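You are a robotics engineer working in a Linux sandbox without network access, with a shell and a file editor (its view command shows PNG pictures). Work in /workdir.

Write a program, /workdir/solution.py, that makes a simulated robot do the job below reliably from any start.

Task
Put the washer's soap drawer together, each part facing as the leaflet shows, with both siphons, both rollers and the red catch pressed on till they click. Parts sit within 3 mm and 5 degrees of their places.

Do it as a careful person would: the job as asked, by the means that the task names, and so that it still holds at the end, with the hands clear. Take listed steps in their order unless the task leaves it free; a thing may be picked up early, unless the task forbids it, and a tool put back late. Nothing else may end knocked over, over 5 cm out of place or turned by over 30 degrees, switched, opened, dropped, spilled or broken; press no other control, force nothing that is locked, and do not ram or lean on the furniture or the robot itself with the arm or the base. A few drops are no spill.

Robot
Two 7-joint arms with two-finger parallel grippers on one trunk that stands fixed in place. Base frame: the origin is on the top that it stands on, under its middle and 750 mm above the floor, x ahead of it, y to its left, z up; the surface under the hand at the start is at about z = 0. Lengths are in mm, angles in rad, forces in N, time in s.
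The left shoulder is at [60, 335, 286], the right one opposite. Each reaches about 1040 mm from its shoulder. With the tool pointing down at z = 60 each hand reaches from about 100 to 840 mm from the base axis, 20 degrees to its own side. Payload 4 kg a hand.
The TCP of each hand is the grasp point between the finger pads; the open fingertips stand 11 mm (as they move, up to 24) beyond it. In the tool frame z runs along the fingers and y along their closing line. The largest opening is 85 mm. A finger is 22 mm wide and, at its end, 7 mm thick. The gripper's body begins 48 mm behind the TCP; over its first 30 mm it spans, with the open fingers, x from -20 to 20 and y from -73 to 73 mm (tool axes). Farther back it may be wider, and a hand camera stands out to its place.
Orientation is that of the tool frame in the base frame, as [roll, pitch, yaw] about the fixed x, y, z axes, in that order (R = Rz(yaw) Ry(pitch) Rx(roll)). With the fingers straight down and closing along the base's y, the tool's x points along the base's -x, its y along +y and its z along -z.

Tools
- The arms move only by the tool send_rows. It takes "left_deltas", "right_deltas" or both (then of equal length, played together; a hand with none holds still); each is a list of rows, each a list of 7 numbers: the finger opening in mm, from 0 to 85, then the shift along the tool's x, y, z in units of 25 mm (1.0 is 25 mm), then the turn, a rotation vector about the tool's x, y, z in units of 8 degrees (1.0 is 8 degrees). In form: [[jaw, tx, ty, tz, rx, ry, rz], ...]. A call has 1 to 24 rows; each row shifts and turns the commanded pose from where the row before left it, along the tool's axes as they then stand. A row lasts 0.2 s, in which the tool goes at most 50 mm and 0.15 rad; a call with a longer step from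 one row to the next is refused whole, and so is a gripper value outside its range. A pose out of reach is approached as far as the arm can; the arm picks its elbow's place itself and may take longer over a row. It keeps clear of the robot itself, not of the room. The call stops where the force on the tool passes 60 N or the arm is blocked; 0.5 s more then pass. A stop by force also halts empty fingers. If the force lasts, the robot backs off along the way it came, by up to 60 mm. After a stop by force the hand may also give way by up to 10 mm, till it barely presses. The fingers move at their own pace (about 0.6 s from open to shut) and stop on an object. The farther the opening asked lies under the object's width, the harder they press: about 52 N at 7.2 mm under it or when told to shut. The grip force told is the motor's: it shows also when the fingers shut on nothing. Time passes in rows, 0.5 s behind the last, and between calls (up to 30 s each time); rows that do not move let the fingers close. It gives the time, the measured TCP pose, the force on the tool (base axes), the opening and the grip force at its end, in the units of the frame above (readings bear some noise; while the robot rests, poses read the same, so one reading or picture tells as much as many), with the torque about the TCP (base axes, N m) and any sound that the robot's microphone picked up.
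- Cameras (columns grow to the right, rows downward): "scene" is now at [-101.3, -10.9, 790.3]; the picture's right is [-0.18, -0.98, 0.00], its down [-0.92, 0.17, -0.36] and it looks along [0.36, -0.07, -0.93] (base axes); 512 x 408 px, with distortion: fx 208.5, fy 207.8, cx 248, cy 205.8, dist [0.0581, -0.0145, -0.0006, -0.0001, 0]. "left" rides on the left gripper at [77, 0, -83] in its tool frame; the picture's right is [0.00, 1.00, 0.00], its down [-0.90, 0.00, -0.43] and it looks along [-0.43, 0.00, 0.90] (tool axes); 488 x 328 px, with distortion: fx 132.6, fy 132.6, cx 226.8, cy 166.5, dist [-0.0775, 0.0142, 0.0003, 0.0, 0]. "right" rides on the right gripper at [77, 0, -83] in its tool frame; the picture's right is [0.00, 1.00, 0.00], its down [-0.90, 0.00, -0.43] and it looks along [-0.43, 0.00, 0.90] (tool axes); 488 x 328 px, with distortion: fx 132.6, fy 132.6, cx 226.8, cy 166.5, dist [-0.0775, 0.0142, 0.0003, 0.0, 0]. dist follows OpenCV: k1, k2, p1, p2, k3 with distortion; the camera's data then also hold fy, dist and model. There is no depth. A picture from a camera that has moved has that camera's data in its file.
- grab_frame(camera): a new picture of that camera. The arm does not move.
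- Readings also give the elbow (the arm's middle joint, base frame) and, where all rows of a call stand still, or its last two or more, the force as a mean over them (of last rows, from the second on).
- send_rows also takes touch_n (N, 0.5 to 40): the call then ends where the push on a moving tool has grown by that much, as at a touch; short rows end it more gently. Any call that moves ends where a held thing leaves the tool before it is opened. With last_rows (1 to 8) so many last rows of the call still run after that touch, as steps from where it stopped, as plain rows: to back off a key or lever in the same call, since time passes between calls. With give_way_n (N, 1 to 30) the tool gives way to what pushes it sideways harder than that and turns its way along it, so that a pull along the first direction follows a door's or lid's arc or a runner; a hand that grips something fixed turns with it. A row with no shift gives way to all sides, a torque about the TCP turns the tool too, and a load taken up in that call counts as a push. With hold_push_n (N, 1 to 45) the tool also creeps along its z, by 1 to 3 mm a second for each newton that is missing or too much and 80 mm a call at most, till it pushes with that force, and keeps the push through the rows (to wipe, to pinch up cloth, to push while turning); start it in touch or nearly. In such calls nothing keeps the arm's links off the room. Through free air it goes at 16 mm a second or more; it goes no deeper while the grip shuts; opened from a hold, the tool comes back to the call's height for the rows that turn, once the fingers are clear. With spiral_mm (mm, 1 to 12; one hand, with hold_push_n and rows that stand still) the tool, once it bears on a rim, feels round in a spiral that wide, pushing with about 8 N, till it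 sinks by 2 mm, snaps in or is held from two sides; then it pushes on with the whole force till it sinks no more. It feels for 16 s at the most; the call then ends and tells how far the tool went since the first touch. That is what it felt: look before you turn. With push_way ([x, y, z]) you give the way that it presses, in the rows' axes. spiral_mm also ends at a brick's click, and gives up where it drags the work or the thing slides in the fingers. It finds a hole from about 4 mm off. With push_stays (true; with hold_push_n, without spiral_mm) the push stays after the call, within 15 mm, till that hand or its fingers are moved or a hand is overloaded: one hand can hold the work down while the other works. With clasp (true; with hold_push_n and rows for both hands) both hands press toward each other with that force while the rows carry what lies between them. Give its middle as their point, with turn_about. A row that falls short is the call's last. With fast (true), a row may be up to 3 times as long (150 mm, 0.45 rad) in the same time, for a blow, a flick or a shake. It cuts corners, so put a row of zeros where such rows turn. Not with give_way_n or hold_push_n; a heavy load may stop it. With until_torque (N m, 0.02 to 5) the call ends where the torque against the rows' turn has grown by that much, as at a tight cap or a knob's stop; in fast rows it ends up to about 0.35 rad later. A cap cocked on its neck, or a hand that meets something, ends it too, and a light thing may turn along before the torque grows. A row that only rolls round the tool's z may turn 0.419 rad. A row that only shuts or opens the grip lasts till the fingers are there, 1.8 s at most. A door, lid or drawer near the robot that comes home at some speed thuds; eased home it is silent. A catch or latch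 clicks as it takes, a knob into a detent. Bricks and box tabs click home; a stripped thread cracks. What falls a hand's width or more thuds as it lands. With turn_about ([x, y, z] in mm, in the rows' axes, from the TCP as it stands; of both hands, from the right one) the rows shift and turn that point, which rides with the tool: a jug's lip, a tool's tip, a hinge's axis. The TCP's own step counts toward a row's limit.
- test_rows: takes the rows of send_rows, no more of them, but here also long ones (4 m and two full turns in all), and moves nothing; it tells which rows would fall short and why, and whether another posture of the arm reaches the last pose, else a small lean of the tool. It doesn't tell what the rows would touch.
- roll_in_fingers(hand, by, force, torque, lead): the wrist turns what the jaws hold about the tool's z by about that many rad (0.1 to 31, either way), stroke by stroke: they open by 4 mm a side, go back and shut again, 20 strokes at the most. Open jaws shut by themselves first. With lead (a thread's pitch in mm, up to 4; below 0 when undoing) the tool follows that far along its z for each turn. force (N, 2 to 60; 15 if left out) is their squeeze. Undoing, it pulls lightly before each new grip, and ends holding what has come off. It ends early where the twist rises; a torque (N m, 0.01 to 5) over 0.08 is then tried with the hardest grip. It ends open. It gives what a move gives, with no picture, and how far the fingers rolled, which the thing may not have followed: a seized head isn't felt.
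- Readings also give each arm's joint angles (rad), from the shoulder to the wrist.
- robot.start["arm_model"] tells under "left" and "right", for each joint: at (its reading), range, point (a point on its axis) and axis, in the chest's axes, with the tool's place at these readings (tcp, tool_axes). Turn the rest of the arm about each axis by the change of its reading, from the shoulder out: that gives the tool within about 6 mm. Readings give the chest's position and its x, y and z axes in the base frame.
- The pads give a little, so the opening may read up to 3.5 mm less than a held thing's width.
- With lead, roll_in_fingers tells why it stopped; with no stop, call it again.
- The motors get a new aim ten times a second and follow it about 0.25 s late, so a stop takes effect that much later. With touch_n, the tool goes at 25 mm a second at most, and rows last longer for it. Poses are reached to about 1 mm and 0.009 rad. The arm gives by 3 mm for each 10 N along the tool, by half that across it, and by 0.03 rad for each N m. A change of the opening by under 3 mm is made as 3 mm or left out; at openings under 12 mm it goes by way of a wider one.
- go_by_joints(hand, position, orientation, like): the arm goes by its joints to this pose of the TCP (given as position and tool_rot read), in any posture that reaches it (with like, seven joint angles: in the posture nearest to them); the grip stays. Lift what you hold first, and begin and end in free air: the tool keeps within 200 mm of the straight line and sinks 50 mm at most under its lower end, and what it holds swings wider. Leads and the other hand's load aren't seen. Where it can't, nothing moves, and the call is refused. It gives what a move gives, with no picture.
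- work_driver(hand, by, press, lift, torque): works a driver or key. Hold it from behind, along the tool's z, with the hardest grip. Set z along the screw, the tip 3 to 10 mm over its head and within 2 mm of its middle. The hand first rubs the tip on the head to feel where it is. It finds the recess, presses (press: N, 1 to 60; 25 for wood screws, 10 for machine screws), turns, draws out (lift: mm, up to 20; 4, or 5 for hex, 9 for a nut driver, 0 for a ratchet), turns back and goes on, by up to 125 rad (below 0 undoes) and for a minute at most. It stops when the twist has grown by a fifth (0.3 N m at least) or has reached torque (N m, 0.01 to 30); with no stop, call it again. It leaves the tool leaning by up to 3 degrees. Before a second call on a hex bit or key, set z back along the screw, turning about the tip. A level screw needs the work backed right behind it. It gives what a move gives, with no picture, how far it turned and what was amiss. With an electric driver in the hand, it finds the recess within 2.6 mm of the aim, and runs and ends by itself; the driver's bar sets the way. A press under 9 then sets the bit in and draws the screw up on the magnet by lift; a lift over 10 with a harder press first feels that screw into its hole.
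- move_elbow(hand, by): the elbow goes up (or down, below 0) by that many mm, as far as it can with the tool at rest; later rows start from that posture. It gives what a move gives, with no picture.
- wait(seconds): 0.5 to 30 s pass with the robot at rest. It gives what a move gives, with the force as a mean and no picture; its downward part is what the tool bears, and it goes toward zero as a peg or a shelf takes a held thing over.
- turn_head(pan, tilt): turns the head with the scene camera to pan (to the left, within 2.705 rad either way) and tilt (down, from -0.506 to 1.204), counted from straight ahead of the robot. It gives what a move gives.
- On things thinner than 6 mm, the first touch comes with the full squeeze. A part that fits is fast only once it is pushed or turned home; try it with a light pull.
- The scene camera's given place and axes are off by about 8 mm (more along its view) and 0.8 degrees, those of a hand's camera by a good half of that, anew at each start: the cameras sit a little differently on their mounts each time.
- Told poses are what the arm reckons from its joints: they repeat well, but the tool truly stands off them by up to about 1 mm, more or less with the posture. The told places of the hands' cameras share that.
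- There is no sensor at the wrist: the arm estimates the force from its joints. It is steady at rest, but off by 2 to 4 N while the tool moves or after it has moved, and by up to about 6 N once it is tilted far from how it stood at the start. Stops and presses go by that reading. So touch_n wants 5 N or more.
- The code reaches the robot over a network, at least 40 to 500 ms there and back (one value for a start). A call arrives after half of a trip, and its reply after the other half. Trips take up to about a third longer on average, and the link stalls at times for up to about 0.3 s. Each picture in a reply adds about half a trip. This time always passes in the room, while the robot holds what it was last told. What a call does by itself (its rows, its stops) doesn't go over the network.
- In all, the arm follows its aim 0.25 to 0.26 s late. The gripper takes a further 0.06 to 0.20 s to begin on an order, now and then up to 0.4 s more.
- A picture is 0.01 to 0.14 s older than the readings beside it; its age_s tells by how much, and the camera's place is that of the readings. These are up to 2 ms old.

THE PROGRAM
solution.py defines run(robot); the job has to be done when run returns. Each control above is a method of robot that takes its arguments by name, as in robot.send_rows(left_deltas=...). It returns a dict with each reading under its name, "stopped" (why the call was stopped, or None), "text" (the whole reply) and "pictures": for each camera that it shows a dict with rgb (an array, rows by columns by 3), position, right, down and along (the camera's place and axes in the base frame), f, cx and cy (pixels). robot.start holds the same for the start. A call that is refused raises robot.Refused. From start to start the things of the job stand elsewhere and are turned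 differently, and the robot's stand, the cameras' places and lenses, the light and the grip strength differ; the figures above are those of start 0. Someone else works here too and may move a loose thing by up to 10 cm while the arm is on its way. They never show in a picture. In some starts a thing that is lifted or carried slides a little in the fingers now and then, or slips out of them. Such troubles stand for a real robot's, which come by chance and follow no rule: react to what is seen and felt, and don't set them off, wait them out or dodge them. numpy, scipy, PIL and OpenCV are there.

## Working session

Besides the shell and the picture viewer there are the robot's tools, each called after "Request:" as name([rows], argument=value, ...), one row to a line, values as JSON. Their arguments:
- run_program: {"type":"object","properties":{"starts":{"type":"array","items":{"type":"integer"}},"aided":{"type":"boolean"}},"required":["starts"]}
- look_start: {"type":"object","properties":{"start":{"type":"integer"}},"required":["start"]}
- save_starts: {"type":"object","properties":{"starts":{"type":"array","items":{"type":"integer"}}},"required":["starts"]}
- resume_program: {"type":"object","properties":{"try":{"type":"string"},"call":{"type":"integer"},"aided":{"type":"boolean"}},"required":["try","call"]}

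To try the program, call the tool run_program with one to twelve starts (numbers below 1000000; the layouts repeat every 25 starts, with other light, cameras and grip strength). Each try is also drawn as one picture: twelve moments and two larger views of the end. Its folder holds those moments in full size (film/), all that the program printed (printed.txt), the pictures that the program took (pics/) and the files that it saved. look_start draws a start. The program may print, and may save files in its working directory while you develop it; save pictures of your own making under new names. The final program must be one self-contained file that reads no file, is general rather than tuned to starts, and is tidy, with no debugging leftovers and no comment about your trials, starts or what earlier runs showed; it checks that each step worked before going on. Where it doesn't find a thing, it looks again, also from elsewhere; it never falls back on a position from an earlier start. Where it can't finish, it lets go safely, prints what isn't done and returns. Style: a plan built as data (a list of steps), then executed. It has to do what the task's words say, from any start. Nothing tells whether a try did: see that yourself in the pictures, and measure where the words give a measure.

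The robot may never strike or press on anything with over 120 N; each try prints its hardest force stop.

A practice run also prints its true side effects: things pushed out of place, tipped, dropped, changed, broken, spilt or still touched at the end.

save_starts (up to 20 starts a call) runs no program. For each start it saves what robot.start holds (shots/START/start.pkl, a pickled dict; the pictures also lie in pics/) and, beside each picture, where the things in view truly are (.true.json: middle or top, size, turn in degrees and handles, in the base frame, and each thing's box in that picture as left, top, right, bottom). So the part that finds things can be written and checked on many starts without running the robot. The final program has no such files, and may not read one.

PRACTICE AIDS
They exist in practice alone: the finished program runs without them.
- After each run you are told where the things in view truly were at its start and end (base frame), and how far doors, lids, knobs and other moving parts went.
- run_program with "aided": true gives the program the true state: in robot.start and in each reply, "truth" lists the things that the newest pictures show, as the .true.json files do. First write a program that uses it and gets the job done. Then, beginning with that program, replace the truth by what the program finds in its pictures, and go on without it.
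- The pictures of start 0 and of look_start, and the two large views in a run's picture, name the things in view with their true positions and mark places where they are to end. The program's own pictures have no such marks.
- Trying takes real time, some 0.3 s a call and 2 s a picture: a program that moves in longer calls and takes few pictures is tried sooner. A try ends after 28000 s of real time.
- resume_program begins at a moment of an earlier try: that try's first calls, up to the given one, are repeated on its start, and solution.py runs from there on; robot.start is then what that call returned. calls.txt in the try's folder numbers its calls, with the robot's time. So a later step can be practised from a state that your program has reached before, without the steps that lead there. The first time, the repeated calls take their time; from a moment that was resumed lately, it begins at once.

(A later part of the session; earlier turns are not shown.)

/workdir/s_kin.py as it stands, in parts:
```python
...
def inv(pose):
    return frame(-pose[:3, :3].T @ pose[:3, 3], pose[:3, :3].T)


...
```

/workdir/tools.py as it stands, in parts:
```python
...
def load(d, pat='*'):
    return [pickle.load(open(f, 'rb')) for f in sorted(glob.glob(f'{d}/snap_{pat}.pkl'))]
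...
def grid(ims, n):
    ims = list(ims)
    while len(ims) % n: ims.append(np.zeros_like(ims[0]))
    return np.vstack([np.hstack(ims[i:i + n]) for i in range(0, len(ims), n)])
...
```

View /workdir/runs/010_start16/film.png

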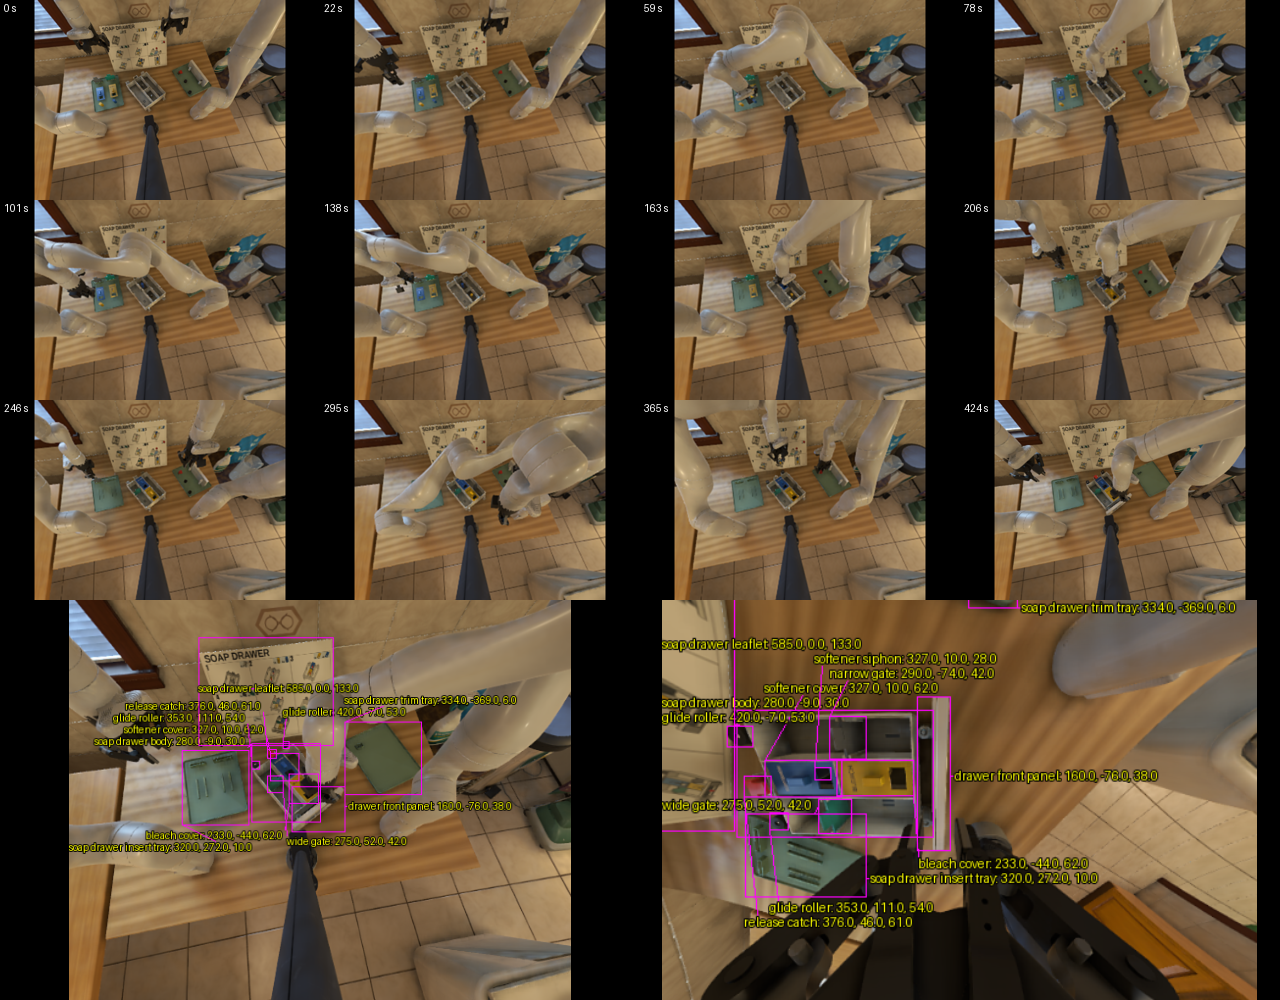

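```bash
cd /workdir && sed -e "s/{\"[a-z]* joints allow[^}]*}//; s/, \"[a-z]* joints allow.*//; s/the force on the tool changed.*/TOUCH/; s/ call / /; s/'push_way': \[[^]]*\]//" runs/010_start16/printed.txt | cut -c1-330 | tail -n +151 | grep -v "\] [lr] {} at.*[0-9] *{*}*$"; grep -i -c "click\|sound" runs/010_start16/printed.txt; head -5 runs/010_start16/calls.txt; ls runs/010_start16/pics | wc -l
```

```text
 grasp [-0.21  0.03 -0.41  0.09 -0.   -0.13]
 body [276.98 -12.62   0.13 -60.87   0.02] 0.9743178170144462 [ 1.26 -0.6  -0.   -0.   -0.   -0.4 ]
 held 1.0 [-1.97  0.5  -0.   -0.   -0.    0.  ]
 miss [ 0.08 -0.46  0.04 -0.28  0.19  0.34]
   [233] l {'touch_n': 8} at [276.9  49.2  87.8] F [0.4 0.4 1.4] w 4.0 g 31.0 {'stopped': "stopped in row 13 (left hand): TOUCH
 height [ 0.64 -0.03 -1.26  0.13 -0.27 -0.12]
 height [ 0.64 -0.03 -1.16  0.01 -0.27 -0.12]
 truth [(array([ -1.55,   0.11,   1.36,  -0.02,  -0.02, 179.87]), [4.0, 79.0])]
narrow gate 0.0 left
 seen [413.46 327.72   4.5  -85.47   0.  ] 0.9253731343283582
 seen [413.24 327.82   4.5  -84.7    0.  ] 0.8834355828220859
   [247] l {'touch_n': 8} at [413.7 327.1  88. ] F [1.9 0.4 0.4] w 12.7 g 0.2 
 grasp [ 0.07  0.06 -0.11  0.21  0.    0.08]
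 body [276.53 -11.45   0.12 -60.79   0.02] 0.8950381679389313 [-1.24  0.18 -0.01 -0.    0.    0.08]
 held 0.8387096774193549 [-0.71 -0.08 -0.    0.    0.   -0.  ]
 miss [-0.48 -0.15 -0.29 -0.1  -0.56 -0.13]
   [266] l {'touch_n': 8} at [289.  -75.  143.3] F [ 2.2  2.1 -0.6] w 4.0 g 30.7 {'stopped': "stopped in row 3 (left hand): TOUCH
 height [ -0.06  -0.1  -57.09  -0.1   -0.67  -0.13]
   [271] l {'hold_push_n': 10, , 'spiral_mm': 3} at [289.9 -75.9  87.7] F [-0.4  0.2  1.8] w 4.0 g 31.2 {'stopped': 'stopped in row 10 (left hand): it sank and bears again, or is held from two sides; the commanded pose is now the measured one'
 height [ 1.18 -0.26 -1.49 -0.1   0.3  -0.13]
 height [ 1.09 -0.31 -1.39 -0.1   0.3  -0.13]
 truth [(array([  0.54,   0.74,   1.39,  -0.03,  -0.02, 179.79]), [4.0, 79.0])]
left roller 2.135105558423767 left
 seen [ 217.52 -325.41    4.     25.      0.  ] 1.0
 seen [ 217.67 -325.36    4.     25.      0.  ] 0.9682539682539683
   [289] l {'touch_n': 8} at [ 217.1 -325.7   30.3] F [0.4 2.3 0.2] w 32.8 g 0.1 
 grasp [-0.21  0.01  0.05  0.03  0.11  0.2 ]
 body [275.72 -11.3    0.12 -60.85   0.02] 0.903010033444816 [-0.53 -0.64  0.    0.    0.   -0.06]
 held 0.85 [-0.35 -0.51  0.   -0.   -0.   -0.  ]
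 miss [ 0.01  0.26 -0.18  0.04 -0.16 -0.28]
   [305] l {'touch_n': 8} at [353.4 110.2  73.1] F [1.4 3.  0.1] w 24.1 g 35.2 {'stopped': "stopped in row 4 (left hand): TOUCH
 height [ 0.22 -0.31 -1.18  0.04 -0.16 -0.28]
   [308] l {'hold_push_n': 45, } at [353.7 109.9  68.3] F [-8.6  7.4 46. ] w 24.1 g 34.7 
 height [ 0.32  0.1   3.62  0.04 -0.1  -0.28]
 height [ 0.4   0.37  2.42  0.04 -0.16 -0.28]
 truth [(array([  -0.7 ,    0.93,    0.88,    0.03,    0.02, -179.15]), [47.0, 61.0]), (array([ 354.5 , -242.95,  -42.06,    0.01,   -0.02,  -12.15]), [4.0, 18.0])]
right roller 1.8497516152679934 left
 seen [ 312.82 -318.31    4.    -73.      0.  ] 1.0
 seen [ 312.76 -318.12    4.    -73.      0.  ] 0.9911504424778761
   [323] l {'touch_n': 8} at [ 311.7 -315.1   31.4] F [0.6 1.8 1.4] w 32.8 g 0.0 
 grasp [ 0.07 -0.    0.12 -0.01  0.03 -0.12]
 body [276.53 -10.7    0.14 -60.83   0.02] 0.9209876543209876 [-0.13  1.    0.01  0.    0.    0.02]
 held 0.9655172413793104 [ 0.42  0.24  0.   -0.   -0.   -0.  ]
 miss [ 0.48  0.31 -0.64 -0.01  0.33  0.15]
   [342] l {'touch_n': 8} at [424.   -7.2  74.6] F [0.4 1.7 1.3] w 24.1 g 34.9 {'stopped': "stopped in row 4 (left hand): TOUCH
 height [ 0.05 -0.79 -1.22  0.33 -0.12  0.26]
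   [344] l {'hold_push_n': 45, } at [424.   -6.9  69.6] F [-7.9  9.9 45.5] w 24.1 g 35.4 
 height [-0.97 -0.53  3.68  0.22 -0.53  0.21]
 height [-0.84  0.59  3.9   0.13 -0.53  0.1 ]
 truth [(array([-136.52,   -0.04,    0.86,    0.03,    0.02, -179.17]), [47.0, 61.0]), (array([ -0.45,  -0.41,  -0.09,   0.02,  -0.01, -90.17]), [46.0, 60.0])]
release catch 0.6594465249913801 right
 seen [ 393.48 -292.41    4.    -72.26    0.  ] 0.8681318681318682
 seen [ 393.25 -292.33    4.    -71.9     0.  ] 0.7582417582417582
   [363] r {'touch_n': 8} at [ 393.2 -292.3   45.9] F [1.5 0.4 0.5] w 32.8 g 0.1 
 grasp [-0.67  0.03  0.05  0.09  0.17 -0.23]
 body [274.26 -10.46   0.14 -60.71   0.02] 0.9210526315789473 [-1.32 -1.86 -0.   -0.    0.    0.12]
 held 0.8135593220338984 [-0.46 -0.02  0.    0.   -0.   -0.  ]
 miss [-0.07  0.14  0.21  0.38  0.12 -0.15]
   [381] r {'touch_n': 8} at [381.5  49.6  88.5] F [ 0.4 -1.1 -0.6] w 24.1 g 34.9 {'stopped': "stopped in row 5 (right hand): TOUCH
 height [ 0.57  0.04 -1.98 -0.02  0.12 -0.15]
   [384] r {'hold_push_n': 45, } at [382.4  50.5  83.7] F [ -7.6 -12.   45.3] w 24.1 g 35.4 
 height [ 1.78 -0.29  2.82 -0.02  0.53 -0.1 ]
 height [ 1.2  -0.28  2.92 -0.14  0.35 -0.04]
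 truth [(array([ 0.43,  1.35,  0.89,  0.01, -0.02,  0.71]), [46.0, 76.0])]
front panel 1.52308119394404 right
 seen [ 340.08 -392.63    4.     17.66    0.  ] 0.9417989417989417
 seen [ 340.16 -392.5     4.     17.54    0.  ] 0.9361702127659575
   [398] r {'touch_n': 8} at [ 345.8 -411.9   77.2] F [2.  0.3 0.6] w 26.0 g 0.1 
 grasp [ 0.26 -0.02 -0.64 -0.09 -0.   -0.05]
 body [274.34  -9.9    0.14 -60.2    0.02] 0.9518987341772152 [-0.45  0.34  0.01 -0.    0.    0.5 ]
 held 0.7962962962962963 [-0.13  0.2  -0.   -0.    0.    0.  ]
 miss [-0.28 -0.3   0.57  0.07 -0.15  0.35]
   [420] r {'touch_n': 8} at [151.2 -80.8  75.7] F [ 1.9 -0.1  0.9] w 17.9 g 35.0 {'stopped': "stopped in row 9 (right hand): TOUCH
 height [ 0.05  0.12 -0.13  0.07  0.02 -0.28]
 height [ 0.1   0.04 -0.03  0.07  0.02 -0.28]
 truth [(array([ 0.69,  0.43, -0.17,  0.01, -0.02, -0.8 ]), [1.0, 76.0])]
0
1 3.4 s go_by_joints
2 3.5 s grab_frame
3 8.0 s go_by_joints
4 8.1 s grab_frame
5 13.7 s go_by_joints
122
```

```bash
cd /workdir && sed -n 18,60p runs/010_start16/calls.txt; ls runs/010_start16/snap* | wc -l; python - <<'E'
import pickle,cv2,tools,numpy as np
ims=[]
for i in (11,12,16,17,37,42,47,52):
    d=pickle.load(open(f'runs/010_start16/snap_{i:03d}.pkl','rb')); im=d['picture']['rgb'][:,:,::-1]
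    im=cv2.resize(im[60:300,107:347],None,fx=2,fy=2,interpolation=cv2.INTER_CUBIC).copy(); cv2.putText(im,f"{i} t{d['t']}",(5,20),0,.6,(0,255,0),2); ims.append(im)
cv2.imwrite('v/a.png',tools.grid(ims,4))
E
```

```text
18 53.8 s go_by_joints
19 56.4 s go_by_joints
20 57.8 s send_rows
21 58.9 s send_rows
22 59.0 s grab_frame
23 59.9 s send_rows
24 60.0 s grab_frame
25 61.6 s send_rows
26 62.4 s send_rows
27 63.2 s send_rows
28 64.0 s send_rows
29 65.2 s send_rows
30 65.4 s grab_frame
31 66.9 s send_rows
32 68.2 s send_rows
33 72.1 s go_by_joints
34 73.5 s send_rows
35 73.5 s grab_frame
36 74.4 s send_rows
37 75.2 s send_rows
38 76.0 s send_rows
39 78.2 s send_rows
40 80.8 s send_rows
41 82.8 s send_rows
42 84.0 s send_rows
43 84.1 s grab_frame
44 85.8 s send_rows
45 92.7 s go_by_joints
46 101.1 s go_by_joints
47 102.0 s send_rows
48 103.2 s send_rows
49 103.3 s grab_frame
50 104.2 s send_rows
51 104.3 s grab_frame
52 106.0 s send_rows
53 106.8 s send_rows
54 107.6 s send_rows
55 108.6 s send_rows
56 108.7 s grab_frame
57 110.1 s send_rows
58 111.5 s send_rows
59 119.6 s go_by_joints
60 121.0 s send_rows
58
```

View /workdir/v/a.png

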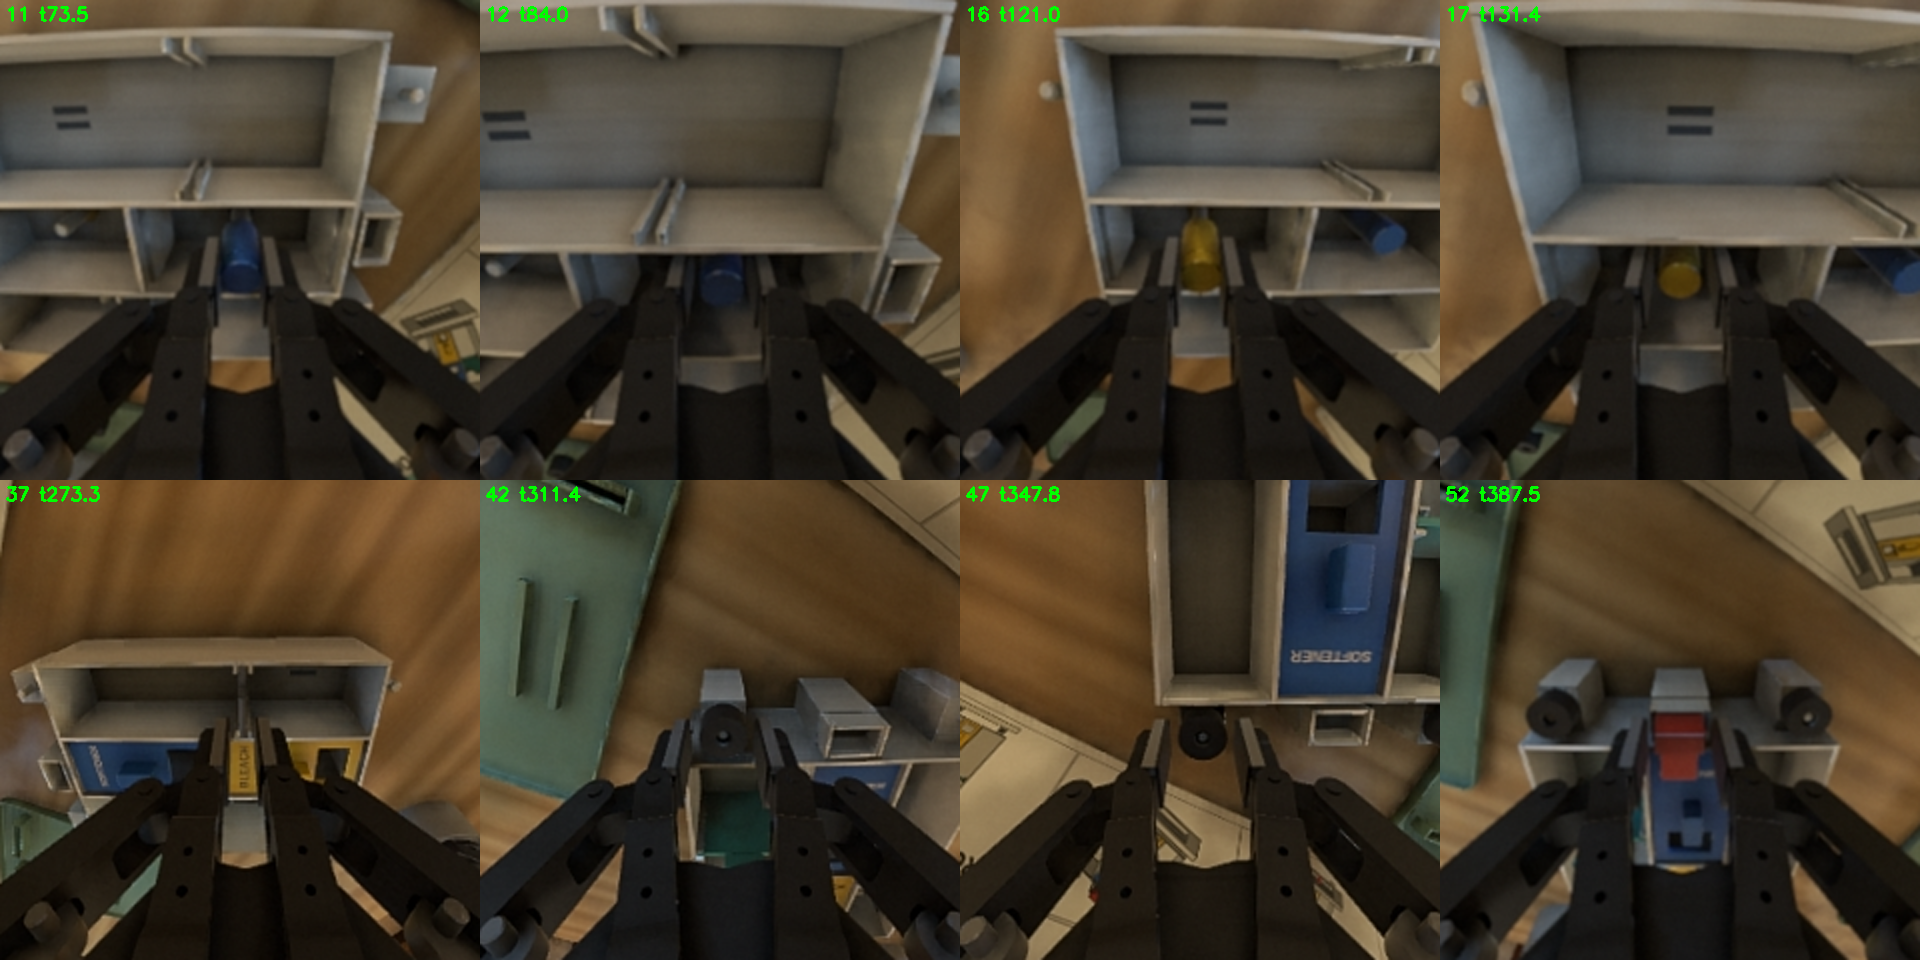

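```bash
cd /workdir && cat > solution.py <<'E'
import numpy as np
def run(robot):
    print(list(robot.start))
    def go(rows,**k):
        r=robot.send_rows(right_deltas=rows,**k)
        ex=[l for l in r['text'].split('\n') if not l.startswith(('left_','right_','chest','head','time','right joints'))]
        print(r['time_s'],r['right_position'],r['right_contact_force'],r['right_width'],ex,[(t['foot_top_z']) for t in r.get('truth',[]) if 'softener siphon' in t['name']]); return r
    go([[0,0,0,1,0,0,0]])
    for i in range(18): go([[0,0,0,1/25,0,0,0]])
    go([[0,0,0,-8/25,0,0,0]])
    r=go([[28,0,0,0,0,0,0]]); go([[28,0,0,-(75-r['right_position'][2])/25,0,0,0]]); go([[0,0,0,0,0,0,0]])
    r=go([[0,0,0,5/25,0,0,0]]*4,touch_n=6)
    for i in range(9): go([[0,0,0,2/25,0,0,0]])
    go([[0,0,0,-1,0,0,0]]*2)
    print([t for t in robot.grab_frame(camera='right')['truth'] if 'siphon' in t['name']])
E
```

```text
(no output)
```

Request:
resume_program(try="010_start16", call=38, aided=true)

```text
start 16: the program ran to its end; ended at 105 s after 35 calls; force stops 0; side effects: none; picture: runs/011_start16/film.png
truly, at the start (base frame, mm): soap drawer body middle [280.0, -8.0, 30.0], turned -61.0 degrees; softener cover middle [316.0, 317.0, 22.0], turned -84.0 degrees; bleach cover middle [325.0, 228.0, 22.0], turned -84.0 degrees; wide gate middle [423.0, 236.0, 42.0], turned -84.0 degrees; narrow gate middle [414.0, 327.0, 42.0], turned -84.0 degrees; drawer front panel middle [345.0, -404.0, 41.0], turned 17.0 degrees; softener siphon middle [236.0, 218.0, 24.0], turned -84.0 degrees; bleach siphon middle [227.0, 308.0, 24.0], turned -84.0 degrees; glide roller middle [219.0, -326.0, 11.0], turned 25.0 degrees; glide roller middle [314.0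, -318.0, 11.0], turned -73.0 degrees; release catch middle [387.0, -296.0, 19.0], turned -73.0 degrees; soap drawer leaflet middle [585.0, 0.0, 133.0], turned -90.0 degrees; soap drawer insert tray middle [321.0, 272.0, 10.0], turned -84.0 degrees; soap drawer trim tray middle [335.0, -370.0, 6.0], turned -73.0 degrees
truly, at the end (base frame, mm): soap drawer body middle [280.0, -8.0, 30.0], turned -61.0 degrees; softener cover middle [316.0, 317.0, 22.0], turned -84.0 degrees; bleach cover middle [325.0, 228.0, 22.0], turned -84.0 degrees; wide gate middle [423.0, 236.0, 42.0], turned -84.0 degrees; narrow gate middle [414.0, 327.0, 42.0], turned -84.0 degrees; drawer front panel middle [345.0, -404.0, 41.0], turned 17.0 degrees; softener siphon middle [327.0, 11.0, 28.0], turned -166.0 degrees; bleach siphon middle [227.0, 308.0, 24.0], turned -84.0 degrees; glide roller middle [219.0, -326.0, 11.0], turned 25.0 degrees; glide roller middle [314.0, -318.0, 11.0], turned -73.0 degrees; release catch middle [387.0, -296.0, 19.0], turned -73.0 degrees; soap drawer leaflet middle [585.0, 0.0, 133.0], turned -90.0 degrees; soap drawer insert tray middle [321.0, 272.0, 10.0], turned -84.0 degrees; soap drawer trim tray middle [335.0, -370.0, 6.0], turned -73.0 degrees
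55.0] [1.0, 0.6, -0.5] 18.5 [] [[12.0, 52.0]]
79.1 [325.8, 10.4, 53.7] [0.7, 0.4, -0.5] 18.5 [] [[11.0, 51.0]]
79.9 [325.6, 10.4, 52.8] [0.9, 0.2, -0.5] 18.5 [] [[10.0, 50.0]]
80.8 [325.7, 10.5, 52.3] [0.8, 0.1, 0.8] 18.5 [] [[9.0, 50.0]]
81.5 [325.7, 10.5, 51.8] [0.7, 0.0, 2.2] 18.5 [] [[9.0, 49.0]]
82.3 [325.8, 10.7, 51.8] [0.3, -0.6, 4.5] 18.5 [] [[9.0, 49.0]]
83.1 [326.0, 10.6, 51.7] [0.1, 0.2, 6.1] 18.5 [] [[9.0, 49.0]]
83.9 [325.9, 10.6, 51.7] [0.5, -2.0, 8.7] 18.5 [] [[9.0, 49.0]]
84.7 [325.9, 10.6, 51.7] [-1.1, -2.3, 11.0] 18.5 [] [[9.0, 49.0]]
85.5 [325.9, 10.6, 51.6] [-1.4, -2.8, 13.2] 18.5 [] [[9.0, 49.0]]
86.3 [325.9, 10.6, 51.6] [-1.8, -3.3, 15.2] 18.5 [] [[9.0, 49.0]]
87.1 [325.9, 10.6, 51.6] [-2.1, -3.8, 17.4] 18.5 [] [[9.0, 49.0]]
87.9 [325.9, 10.6, 51.5] [-2.6, -4.3, 19.6] 18.5 [] [[9.0, 49.0]]
88.7 [325.9, 10.6, 51.4] [-2.9, -4.8, 21.7] 18.5 [] [[9.0, 49.0]]
89.4 [326.1, 10.3, 50.9] [-3.0, -5.0, 22.3] 18.5 ['heard: snap'] [[8.0, 48.0]]
90.2 [326.1, 10.4, 50.9] [-3.1, -5.2, 24.2] 18.5 [] [[8.0, 48.0]]
91.0 [326.1, 10.4, 50.8] [-3.5, -5.5, 26.2] 18.5 [] [[8.0, 48.0]]
91.8 [326.1, 10.3, 50.8] [-0.5, -2.2, 9.6] 18.5 [] [[8.0, 48.0]]
93.4 [326.0, 10.2, 50.8] [1.0, 0.1, -0.4] 27.6 [] [[8.0, 48.0]]
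94.2 [325.6, 9.5, 71.4] [0.6, 0.2, -0.1] 27.6 [] [[8.0, 48.0]]
95.3 [325.9, 9.6, 71.9] [0.9, 0.1, 0.9] 0.0 [] [[8.0, 48.0]]
96.3 [325.9, 9.7, 71.9] [0.5, 0.2, 0.9] 0.0 ["stopped in row 2 (right hand): the force on the tool changed by as much as was asked; the commanded pose now lies on the row's line, as far along as the tool got"] [[8.0, 48.0]]
97.1 [325.9, 9.6, 71.9] [0.0, -0.6, 4.3] 0.0 [] [[8.0, 48.0]]
97.9 [325.9, 9.6, 71.8] [-0.9, -1.5, 8.7] 0.0 [] [[8.0, 48.0]]
98.7 [325.9, 9.7, 71.8] [-1.7, -2.6, 13.1] 0.0 [] [[8.0, 48.0]]
99.5 [325.9, 9.7, 71.8] [-1.1, -3.7, 16.8] 0.0 [] [[8.0, 48.0]]
100.3 [325.9, 9.8, 71.7] [-3.1, -4.5, 21.5] 0.0 [] [[8.0, 48.0]]
101.1 [325.9, 9.8, 71.7] [-4.0, -5.5, 25.7] 0.0 [] [[8.0, 48.0]]
101.9 [325.9, 9.9, 71.7] [-4.7, -6.6, 30.0] 0.0 [] [[8.0, 48.0]]
102.6 [325.9, 9.9, 71.6] [-5.5, -7.6, 34.3] 0.0 [] [[8.0, 48.0]]
103.4 [325.9, 9.9, 71.6] [-6.2, -8.7, 38.6] 0.0 [] [[8.0, 48.0]]
104.4 [325.4, 9.8, 104.2] [1.2, -0.6, 0.2] 0.0 [] [[8.0, 48.0]]
[{'name': 'softener siphon', 'centre': [327.0, 11.0, 28.0], 'size': [19.0, 19.0, 40.0], 'yaw': -166.0, 'tilt': 0, 'foot_top_z': [8.0, 48.0]}, {'name': 'bleach siphon', 'centre': [227.0, 308.0, 24.0], 'size': [19.0, 19.0, 40.0], 'yaw': -84.0, 'tilt': 0, 'foot_top_z': [4.0, 44.0]}]
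```

```bash
cd /workdir && cat > solution.py <<'E'
import numpy as np
from scipy.spatial.transform import Rotation as R
np.set_printoptions(suppress=True, precision=2, linewidth=170)
def run(robot):
    def pose(r): return np.array(r['right_position']),R.from_euler('xyz',r['right_tool_rot'])
    p0,R0=pose(robot.start); cum=np.zeros(6)
    def go(d,n=1,hold=0):
        d=np.array(d,float); cum[:]+=d
        r=robot.send_rows(right_deltas=[[0,*map(float,d[:3]/25/n),*map(float,d[3:]/8/n)]]*n+[[0]*7]*hold)
        p,Q=pose(r); m=np.r_[R0.inv().apply(p-p0),(R0.inv()*Q).as_rotvec(degrees=True)]
        print(d,'err',m-cum)
    go([0,0,-10,0,0,0]); go([0]*6); go([0]*6,hold=5)
    for i in range(4): go([.2,0,0,0,0,0])
    for i in range(4): go([-.2,0,0,0,0,0])
    for i in range(3): go([0,.5,0,0,0,0])
    for i in range(3): go([0,-.5,0,0,0,0])
    for i in range(2): go([0,0,0,0,0,.3])
    for i in range(2): go([0,0,0,0,0,-.3])
    for i in range(4): go([0,0,2,0,0,0])
    for i in range(4): go([0,0,-2,0,0,0])
    for i in range(3): go([0,0,-20,0,0,0]); go([0,0,20,0,0,0],5)
    for i in range(4): go([0.02,0,0,0,0,0])
E
```

```text
(no output)
```

Request:
resume_program(try="010_start16", call=38)

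```text
start 16: the program ran to its end; ended at 110 s after 39 calls; force stops 0; side effects: sd softener siphon is still touched; picture: runs/012_start16/film.png
truly, at the start (base frame, mm): soap drawer body middle [280.0, -8.0, 30.0], turned -61.0 degrees; softener cover middle [316.0, 317.0, 22.0], turned -84.0 degrees; bleach cover middle [325.0, 228.0, 22.0], turned -84.0 degrees; wide gate middle [423.0, 236.0, 42.0], turned -84.0 degrees; narrow gate middle [414.0, 327.0, 42.0], turned -84.0 degrees; drawer front panel middle [345.0, -404.0, 41.0], turned 17.0 degrees; softener siphon middle [236.0, 218.0, 24.0], turned -84.0 degrees; bleach siphon middle [227.0, 308.0, 24.0], turned -84.0 degrees; glide roller middle [219.0, -326.0, 11.0], turned 25.0 degrees; glide roller middle [314.0, -318.0, 11.0], turned -73.0 degrees; release catch middle [387.0, -296.0, 19.0], turned -73.0 degrees; soap drawer leaflet middle [585.0, 0.0, 133.0], turned -90.0 degrees; soap drawer insert tray middle [321.0, 272.0, 10.0], turned -84.0 degrees; soap drawer trim tray middle [335.0, -370.0, 6.0], turned -73.0 degrees
truly, at the end (base frame, mm): soap drawer body middle [280.0, -8.0, 30.0], turned -61.0 degrees; softener cover middle [316.0, 317.0, 22.0], turned -84.0 degrees; bleach cover middle [325.0, 228.0, 22.0], turned -84.0 degrees; wide gate middle [423.0, 236.0, 42.0], turned -84.0 degrees; narrow gate middle [414.0, 327.0, 42.0], turned -84.0 degrees; drawer front panel middle [345.0, -404.0, 41.0], turned 17.0 degrees; softener siphon middle [327.0, 10.0, 69.0], turned -166.0 degrees; bleach siphon middle [227.0, 308.0, 24.0], turned -84.0 degrees; glide roller middle [219.0, -326.0, 11.0], turned 25.0 degrees; glide roller middle [314.0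, -318.0, 11.0], turned -73.0 degrees; release catch middle [387.0, -296.0, 19.0], turned -73.0 degrees; soap drawer leaflet middle [585.0, 0.0, 133.0], turned -90.0 degrees; soap drawer insert tray middle [321.0, 272.0, 10.0], turned -84.0 degrees; soap drawer trim tray middle [335.0, -370.0, 6.0], turned -73.0 degrees
 0. ] err [-0.78 -0.94 -0.5   0.    0.    0.  ]
[0.2 0.  0.  0.  0.  0. ] err [-1.12 -0.9  -0.5   0.    0.    0.  ]
[0.2 0.  0.  0.  0.  0. ] err [ 0.12  0.01 -0.4   0.    0.    0.  ]
[0.2 0.  0.  0.  0.  0. ] err [-0.21 -0.17 -0.3   0.    0.    0.  ]
[-0.2  0.   0.   0.   0.   0. ] err [-0.01 -0.17 -0.3   0.    0.    0.  ]
[-0.2  0.   0.   0.   0.   0. ] err [ 0.28 -0.13 -0.3   0.    0.    0.  ]
[-0.2  0.   0.   0.   0.   0. ] err [-0.78 -0.94 -0.2   0.    0.    0.  ]
[-0.2  0.   0.   0.   0.   0. ] err [ 0.08 -0.69 -0.1   0.    0.    0.  ]
[0.  0.5 0.  0.  0.  0. ] err [-0.95 -0.15 -0.11  0.    0.    0.  ]
[0.  0.5 0.  0.  0.  0. ] err [-0.85 -0.83  0.1   0.    0.    0.  ]
[0.  0.5 0.  0.  0.  0. ] err [ 0.33 -0.57  0.2   0.    0.    0.  ]
[ 0.  -0.5  0.   0.   0.   0. ] err [ 0.2  -0.25  0.2   0.    0.    0.  ]
[ 0.  -0.5  0.   0.   0.   0. ] err [-0.94 -0.37  0.29  0.    0.    0.  ]
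[ 0.  -0.5  0.   0.   0.   0. ] err [-0.15 -0.69  0.1   0.    0.    0.  ]
[0.  0.  0.  0.  0.  0.3] err [-0.16 -0.47 -0.    0.    0.   -0.3 ]
[0.  0.  0.  0.  0.  0.3] err [-0.11 -0.56  0.1  -0.    0.   -0.14]
[ 0.   0.   0.   0.   0.  -0.3] err [-0.2  -0.61  0.1  -0.    0.    0.16]
[ 0.   0.   0.   0.   0.  -0.3] err [-0.24 -0.52  0.1   0.    0.    0.  ]
[0. 0. 2. 0. 0. 0.] err [-0.06 -0.87  0.4   0.    0.    0.  ]
[0. 0. 2. 0. 0. 0.] err [-0.12 -0.78 -0.4   0.    0.    0.  ]
[0. 0. 2. 0. 0. 0.] err [-0.18 -0.68  0.2   0.    0.    0.  ]
[0. 0. 2. 0. 0. 0.] err [-0.1  -0.63  0.6   0.    0.    0.  ]
[ 0.  0. -2.  0.  0.  0.] err [-0.22 -0.82  0.2   0.    0.    0.  ]
[ 0.  0. -2.  0.  0.  0.] err [-0.13 -0.55 -0.1   0.    0.    0.  ]
[ 0.  0. -2.  0.  0.  0.] err [ 0.19 -0.5   0.2   0.    0.    0.  ]
[ 0.  0. -2.  0.  0.  0.] err [ 0.06 -0.24  0.1   0.    0.    0.  ]
[  0.   0. -20.   0.   0.   0.] err [-0.36 -0.78  0.1  -0.3   0.11  0.  ]
[ 0.  0. 20.  0.  0.  0.] err [-0.49 -1.11  0.6  -0.18  0.11 -0.  ]
[  0.   0. -20.   0.   0.   0.] err [-0.88 -1.07 -0.   -0.3   0.11 -0.11]
[ 0.  0. 20.  0.  0.  0.] err [-0.36 -0.93  0.2  -0.18  0.11 -0.  ]
[  0.   0. -20.   0.   0.   0.] err [ 0.01 -1.04 -0.3  -0.18  0.11 -0.  ]
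[ 0.  0. 20.  0.  0.  0.] err [-0.59 -0.93  0.6  -0.18  0.11 -0.  ]
[0.02 0.   0.   0.   0.   0.  ] err [-0.58 -0.35 -0.1  -0.3   0.11  0.  ]
[0.02 0.   0.   0.   0.   0.  ] err [-0.6  -0.35 -0.   -0.3   0.11  0.  ]
[0.02 0.   0.   0.   0.   0.  ] err [-0.62 -0.35 -0.   -0.18  0.11 -0.  ]
[0.02 0.   0.   0.   0.   0.  ] err [-0.64 -0.35 -0.   -0.18  0.11 -0.  ]
```

```bash
cd /workdir && cat runs/012_start16/printed.txt; head -3 runs/011_start16/printed.txt
```

```text
[  0.   0. -10.   0.   0.   0.] err [-0.51 -0.66  0.4   0.    0.    0.  ]
[0. 0. 0. 0. 0. 0.] err [-0.63 -0.85 -0.5   0.    0.    0.  ]
[0. 0. 0. 0. 0. 0.] err [-0.72 -0.9  -0.5   0.    0.    0.  ]
[0.2 0.  0.  0.  0.  0. ] err [-0.78 -0.94 -0.5   0.    0.    0.  ]
[0.2 0.  0.  0.  0.  0. ] err [-1.12 -0.9  -0.5   0.    0.    0.  ]
[0.2 0.  0.  0.  0.  0. ] err [ 0.12  0.01 -0.4   0.    0.    0.  ]
[0.2 0.  0.  0.  0.  0. ] err [-0.21 -0.17 -0.3   0.    0.    0.  ]
[-0.2  0.   0.   0.   0.   0. ] err [-0.01 -0.17 -0.3   0.    0.    0.  ]
[-0.2  0.   0.   0.   0.   0. ] err [ 0.28 -0.13 -0.3   0.    0.    0.  ]
[-0.2  0.   0.   0.   0.   0. ] err [-0.78 -0.94 -0.2   0.    0.    0.  ]
[-0.2  0.   0.   0.   0.   0. ] err [ 0.08 -0.69 -0.1   0.    0.    0.  ]
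[0.  0.5 0.  0.  0.  0. ] err [-0.95 -0.15 -0.11  0.    0.    0.  ]
[0.  0.5 0.  0.  0.  0. ] err [-0.85 -0.83  0.1   0.    0.    0.  ]
[0.  0.5 0.  0.  0.  0. ] err [ 0.33 -0.57  0.2   0.    0.    0.  ]
[ 0.  -0.5  0.   0.   0.   0. ] err [ 0.2  -0.25  0.2   0.    0.    0.  ]
[ 0.  -0.5  0.   0.   0.   0. ] err [-0.94 -0.37  0.29  0.    0.    0.  ]
[ 0.  -0.5  0.   0.   0.   0. ] err [-0.15 -0.69  0.1   0.    0.    0.  ]
[0.  0.  0.  0.  0.  0.3] err [-0.16 -0.47 -0.    0.    0.   -0.3 ]
[0.  0.  0.  0.  0.  0.3] err [-0.11 -0.56  0.1  -0.    0.   -0.14]
[ 0.   0.   0.   0.   0.  -0.3] err [-0.2  -0.61  0.1  -0.    0.    0.16]
[ 0.   0.   0.   0.   0.  -0.3] err [-0.24 -0.52  0.1   0.    0.    0.  ]
[0. 0. 2. 0. 0. 0.] err [-0.06 -0.87  0.4   0.    0.    0.  ]
[0. 0. 2. 0. 0. 0.] err [-0.12 -0.78 -0.4   0.    0.    0.  ]
[0. 0. 2. 0. 0. 0.] err [-0.18 -0.68  0.2   0.    0.    0.  ]
[0. 0. 2. 0. 0. 0.] err [-0.1  -0.63  0.6   0.    0.    0.  ]
[ 0.  0. -2.  0.  0.  0.] err [-0.22 -0.82  0.2   0.    0.    0.  ]
[ 0.  0. -2.  0.  0.  0.] err [-0.13 -0.55 -0.1   0.    0.    0.  ]
[ 0.  0. -2.  0.  0.  0.] err [ 0.19 -0.5   0.2   0.    0.    0.  ]
[ 0.  0. -2.  0.  0.  0.] err [ 0.06 -0.24  0.1   0.    0.    0.  ]
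[  0.   0. -20.   0.   0.   0.] err [-0.36 -0.78  0.1  -0.3   0.11  0.  ]
[ 0.  0. 20.  0.  0.  0.] err [-0.49 -1.11  0.6  -0.18  0.11 -0.  ]
[  0.   0. -20.   0.   0.   0.] err [-0.88 -1.07 -0.   -0.3   0.11 -0.11]
[ 0.  0. 20.  0.  0.  0.] err [-0.36 -0.93  0.2  -0.18  0.11 -0.  ]
[  0.   0. -20.   0.   0.   0.] err [ 0.01 -1.04 -0.3  -0.18  0.11 -0.  ]
[ 0.  0. 20.  0.  0.  0.] err [-0.59 -0.93  0.6  -0.18  0.11 -0.  ]
[0.02 0.   0.   0.   0.   0.  ] err [-0.58 -0.35 -0.1  -0.3   0.11  0.  ]
[0.02 0.   0.   0.   0.   0.  ] err [-0.6  -0.35 -0.   -0.3   0.11  0.  ]
[0.02 0.   0.   0.   0.   0.  ] err [-0.62 -0.35 -0.   -0.18  0.11 -0.  ]
[0.02 0.   0.   0.   0.   0.  ] err [-0.64 -0.35 -0.   -0.18  0.11 -0.  ]
['stopped', 'text', 'time_s', 'left_position', 'left_tool_rot', 'left_contact_force', 'left_wrist_torque', 'left_width', 'left_grip_force', 'left_joint angles', 'left_elbow', 'right_position', 'right_tool_rot', 'right_contact_force', 'right_wrist_torque', 'right_width', 'right_grip_force', 'right_joint angles', 'right_elbow', "right joints allow a turn about the tool's z of", 'chest position', 'chest axes', 'head pan, tilt', 'truth', 'pictures', 'arm_model']
76.8 [326.2, 10.6, 57.1] [1.0, 0.1, -0.3] 18.5 [] [[14.0, 55.0]]
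77.6 [325.9, 10.6, 56.0] [0.8, 0.3, -0.5] 18.5 [] [[13.0, 53.0]]
```

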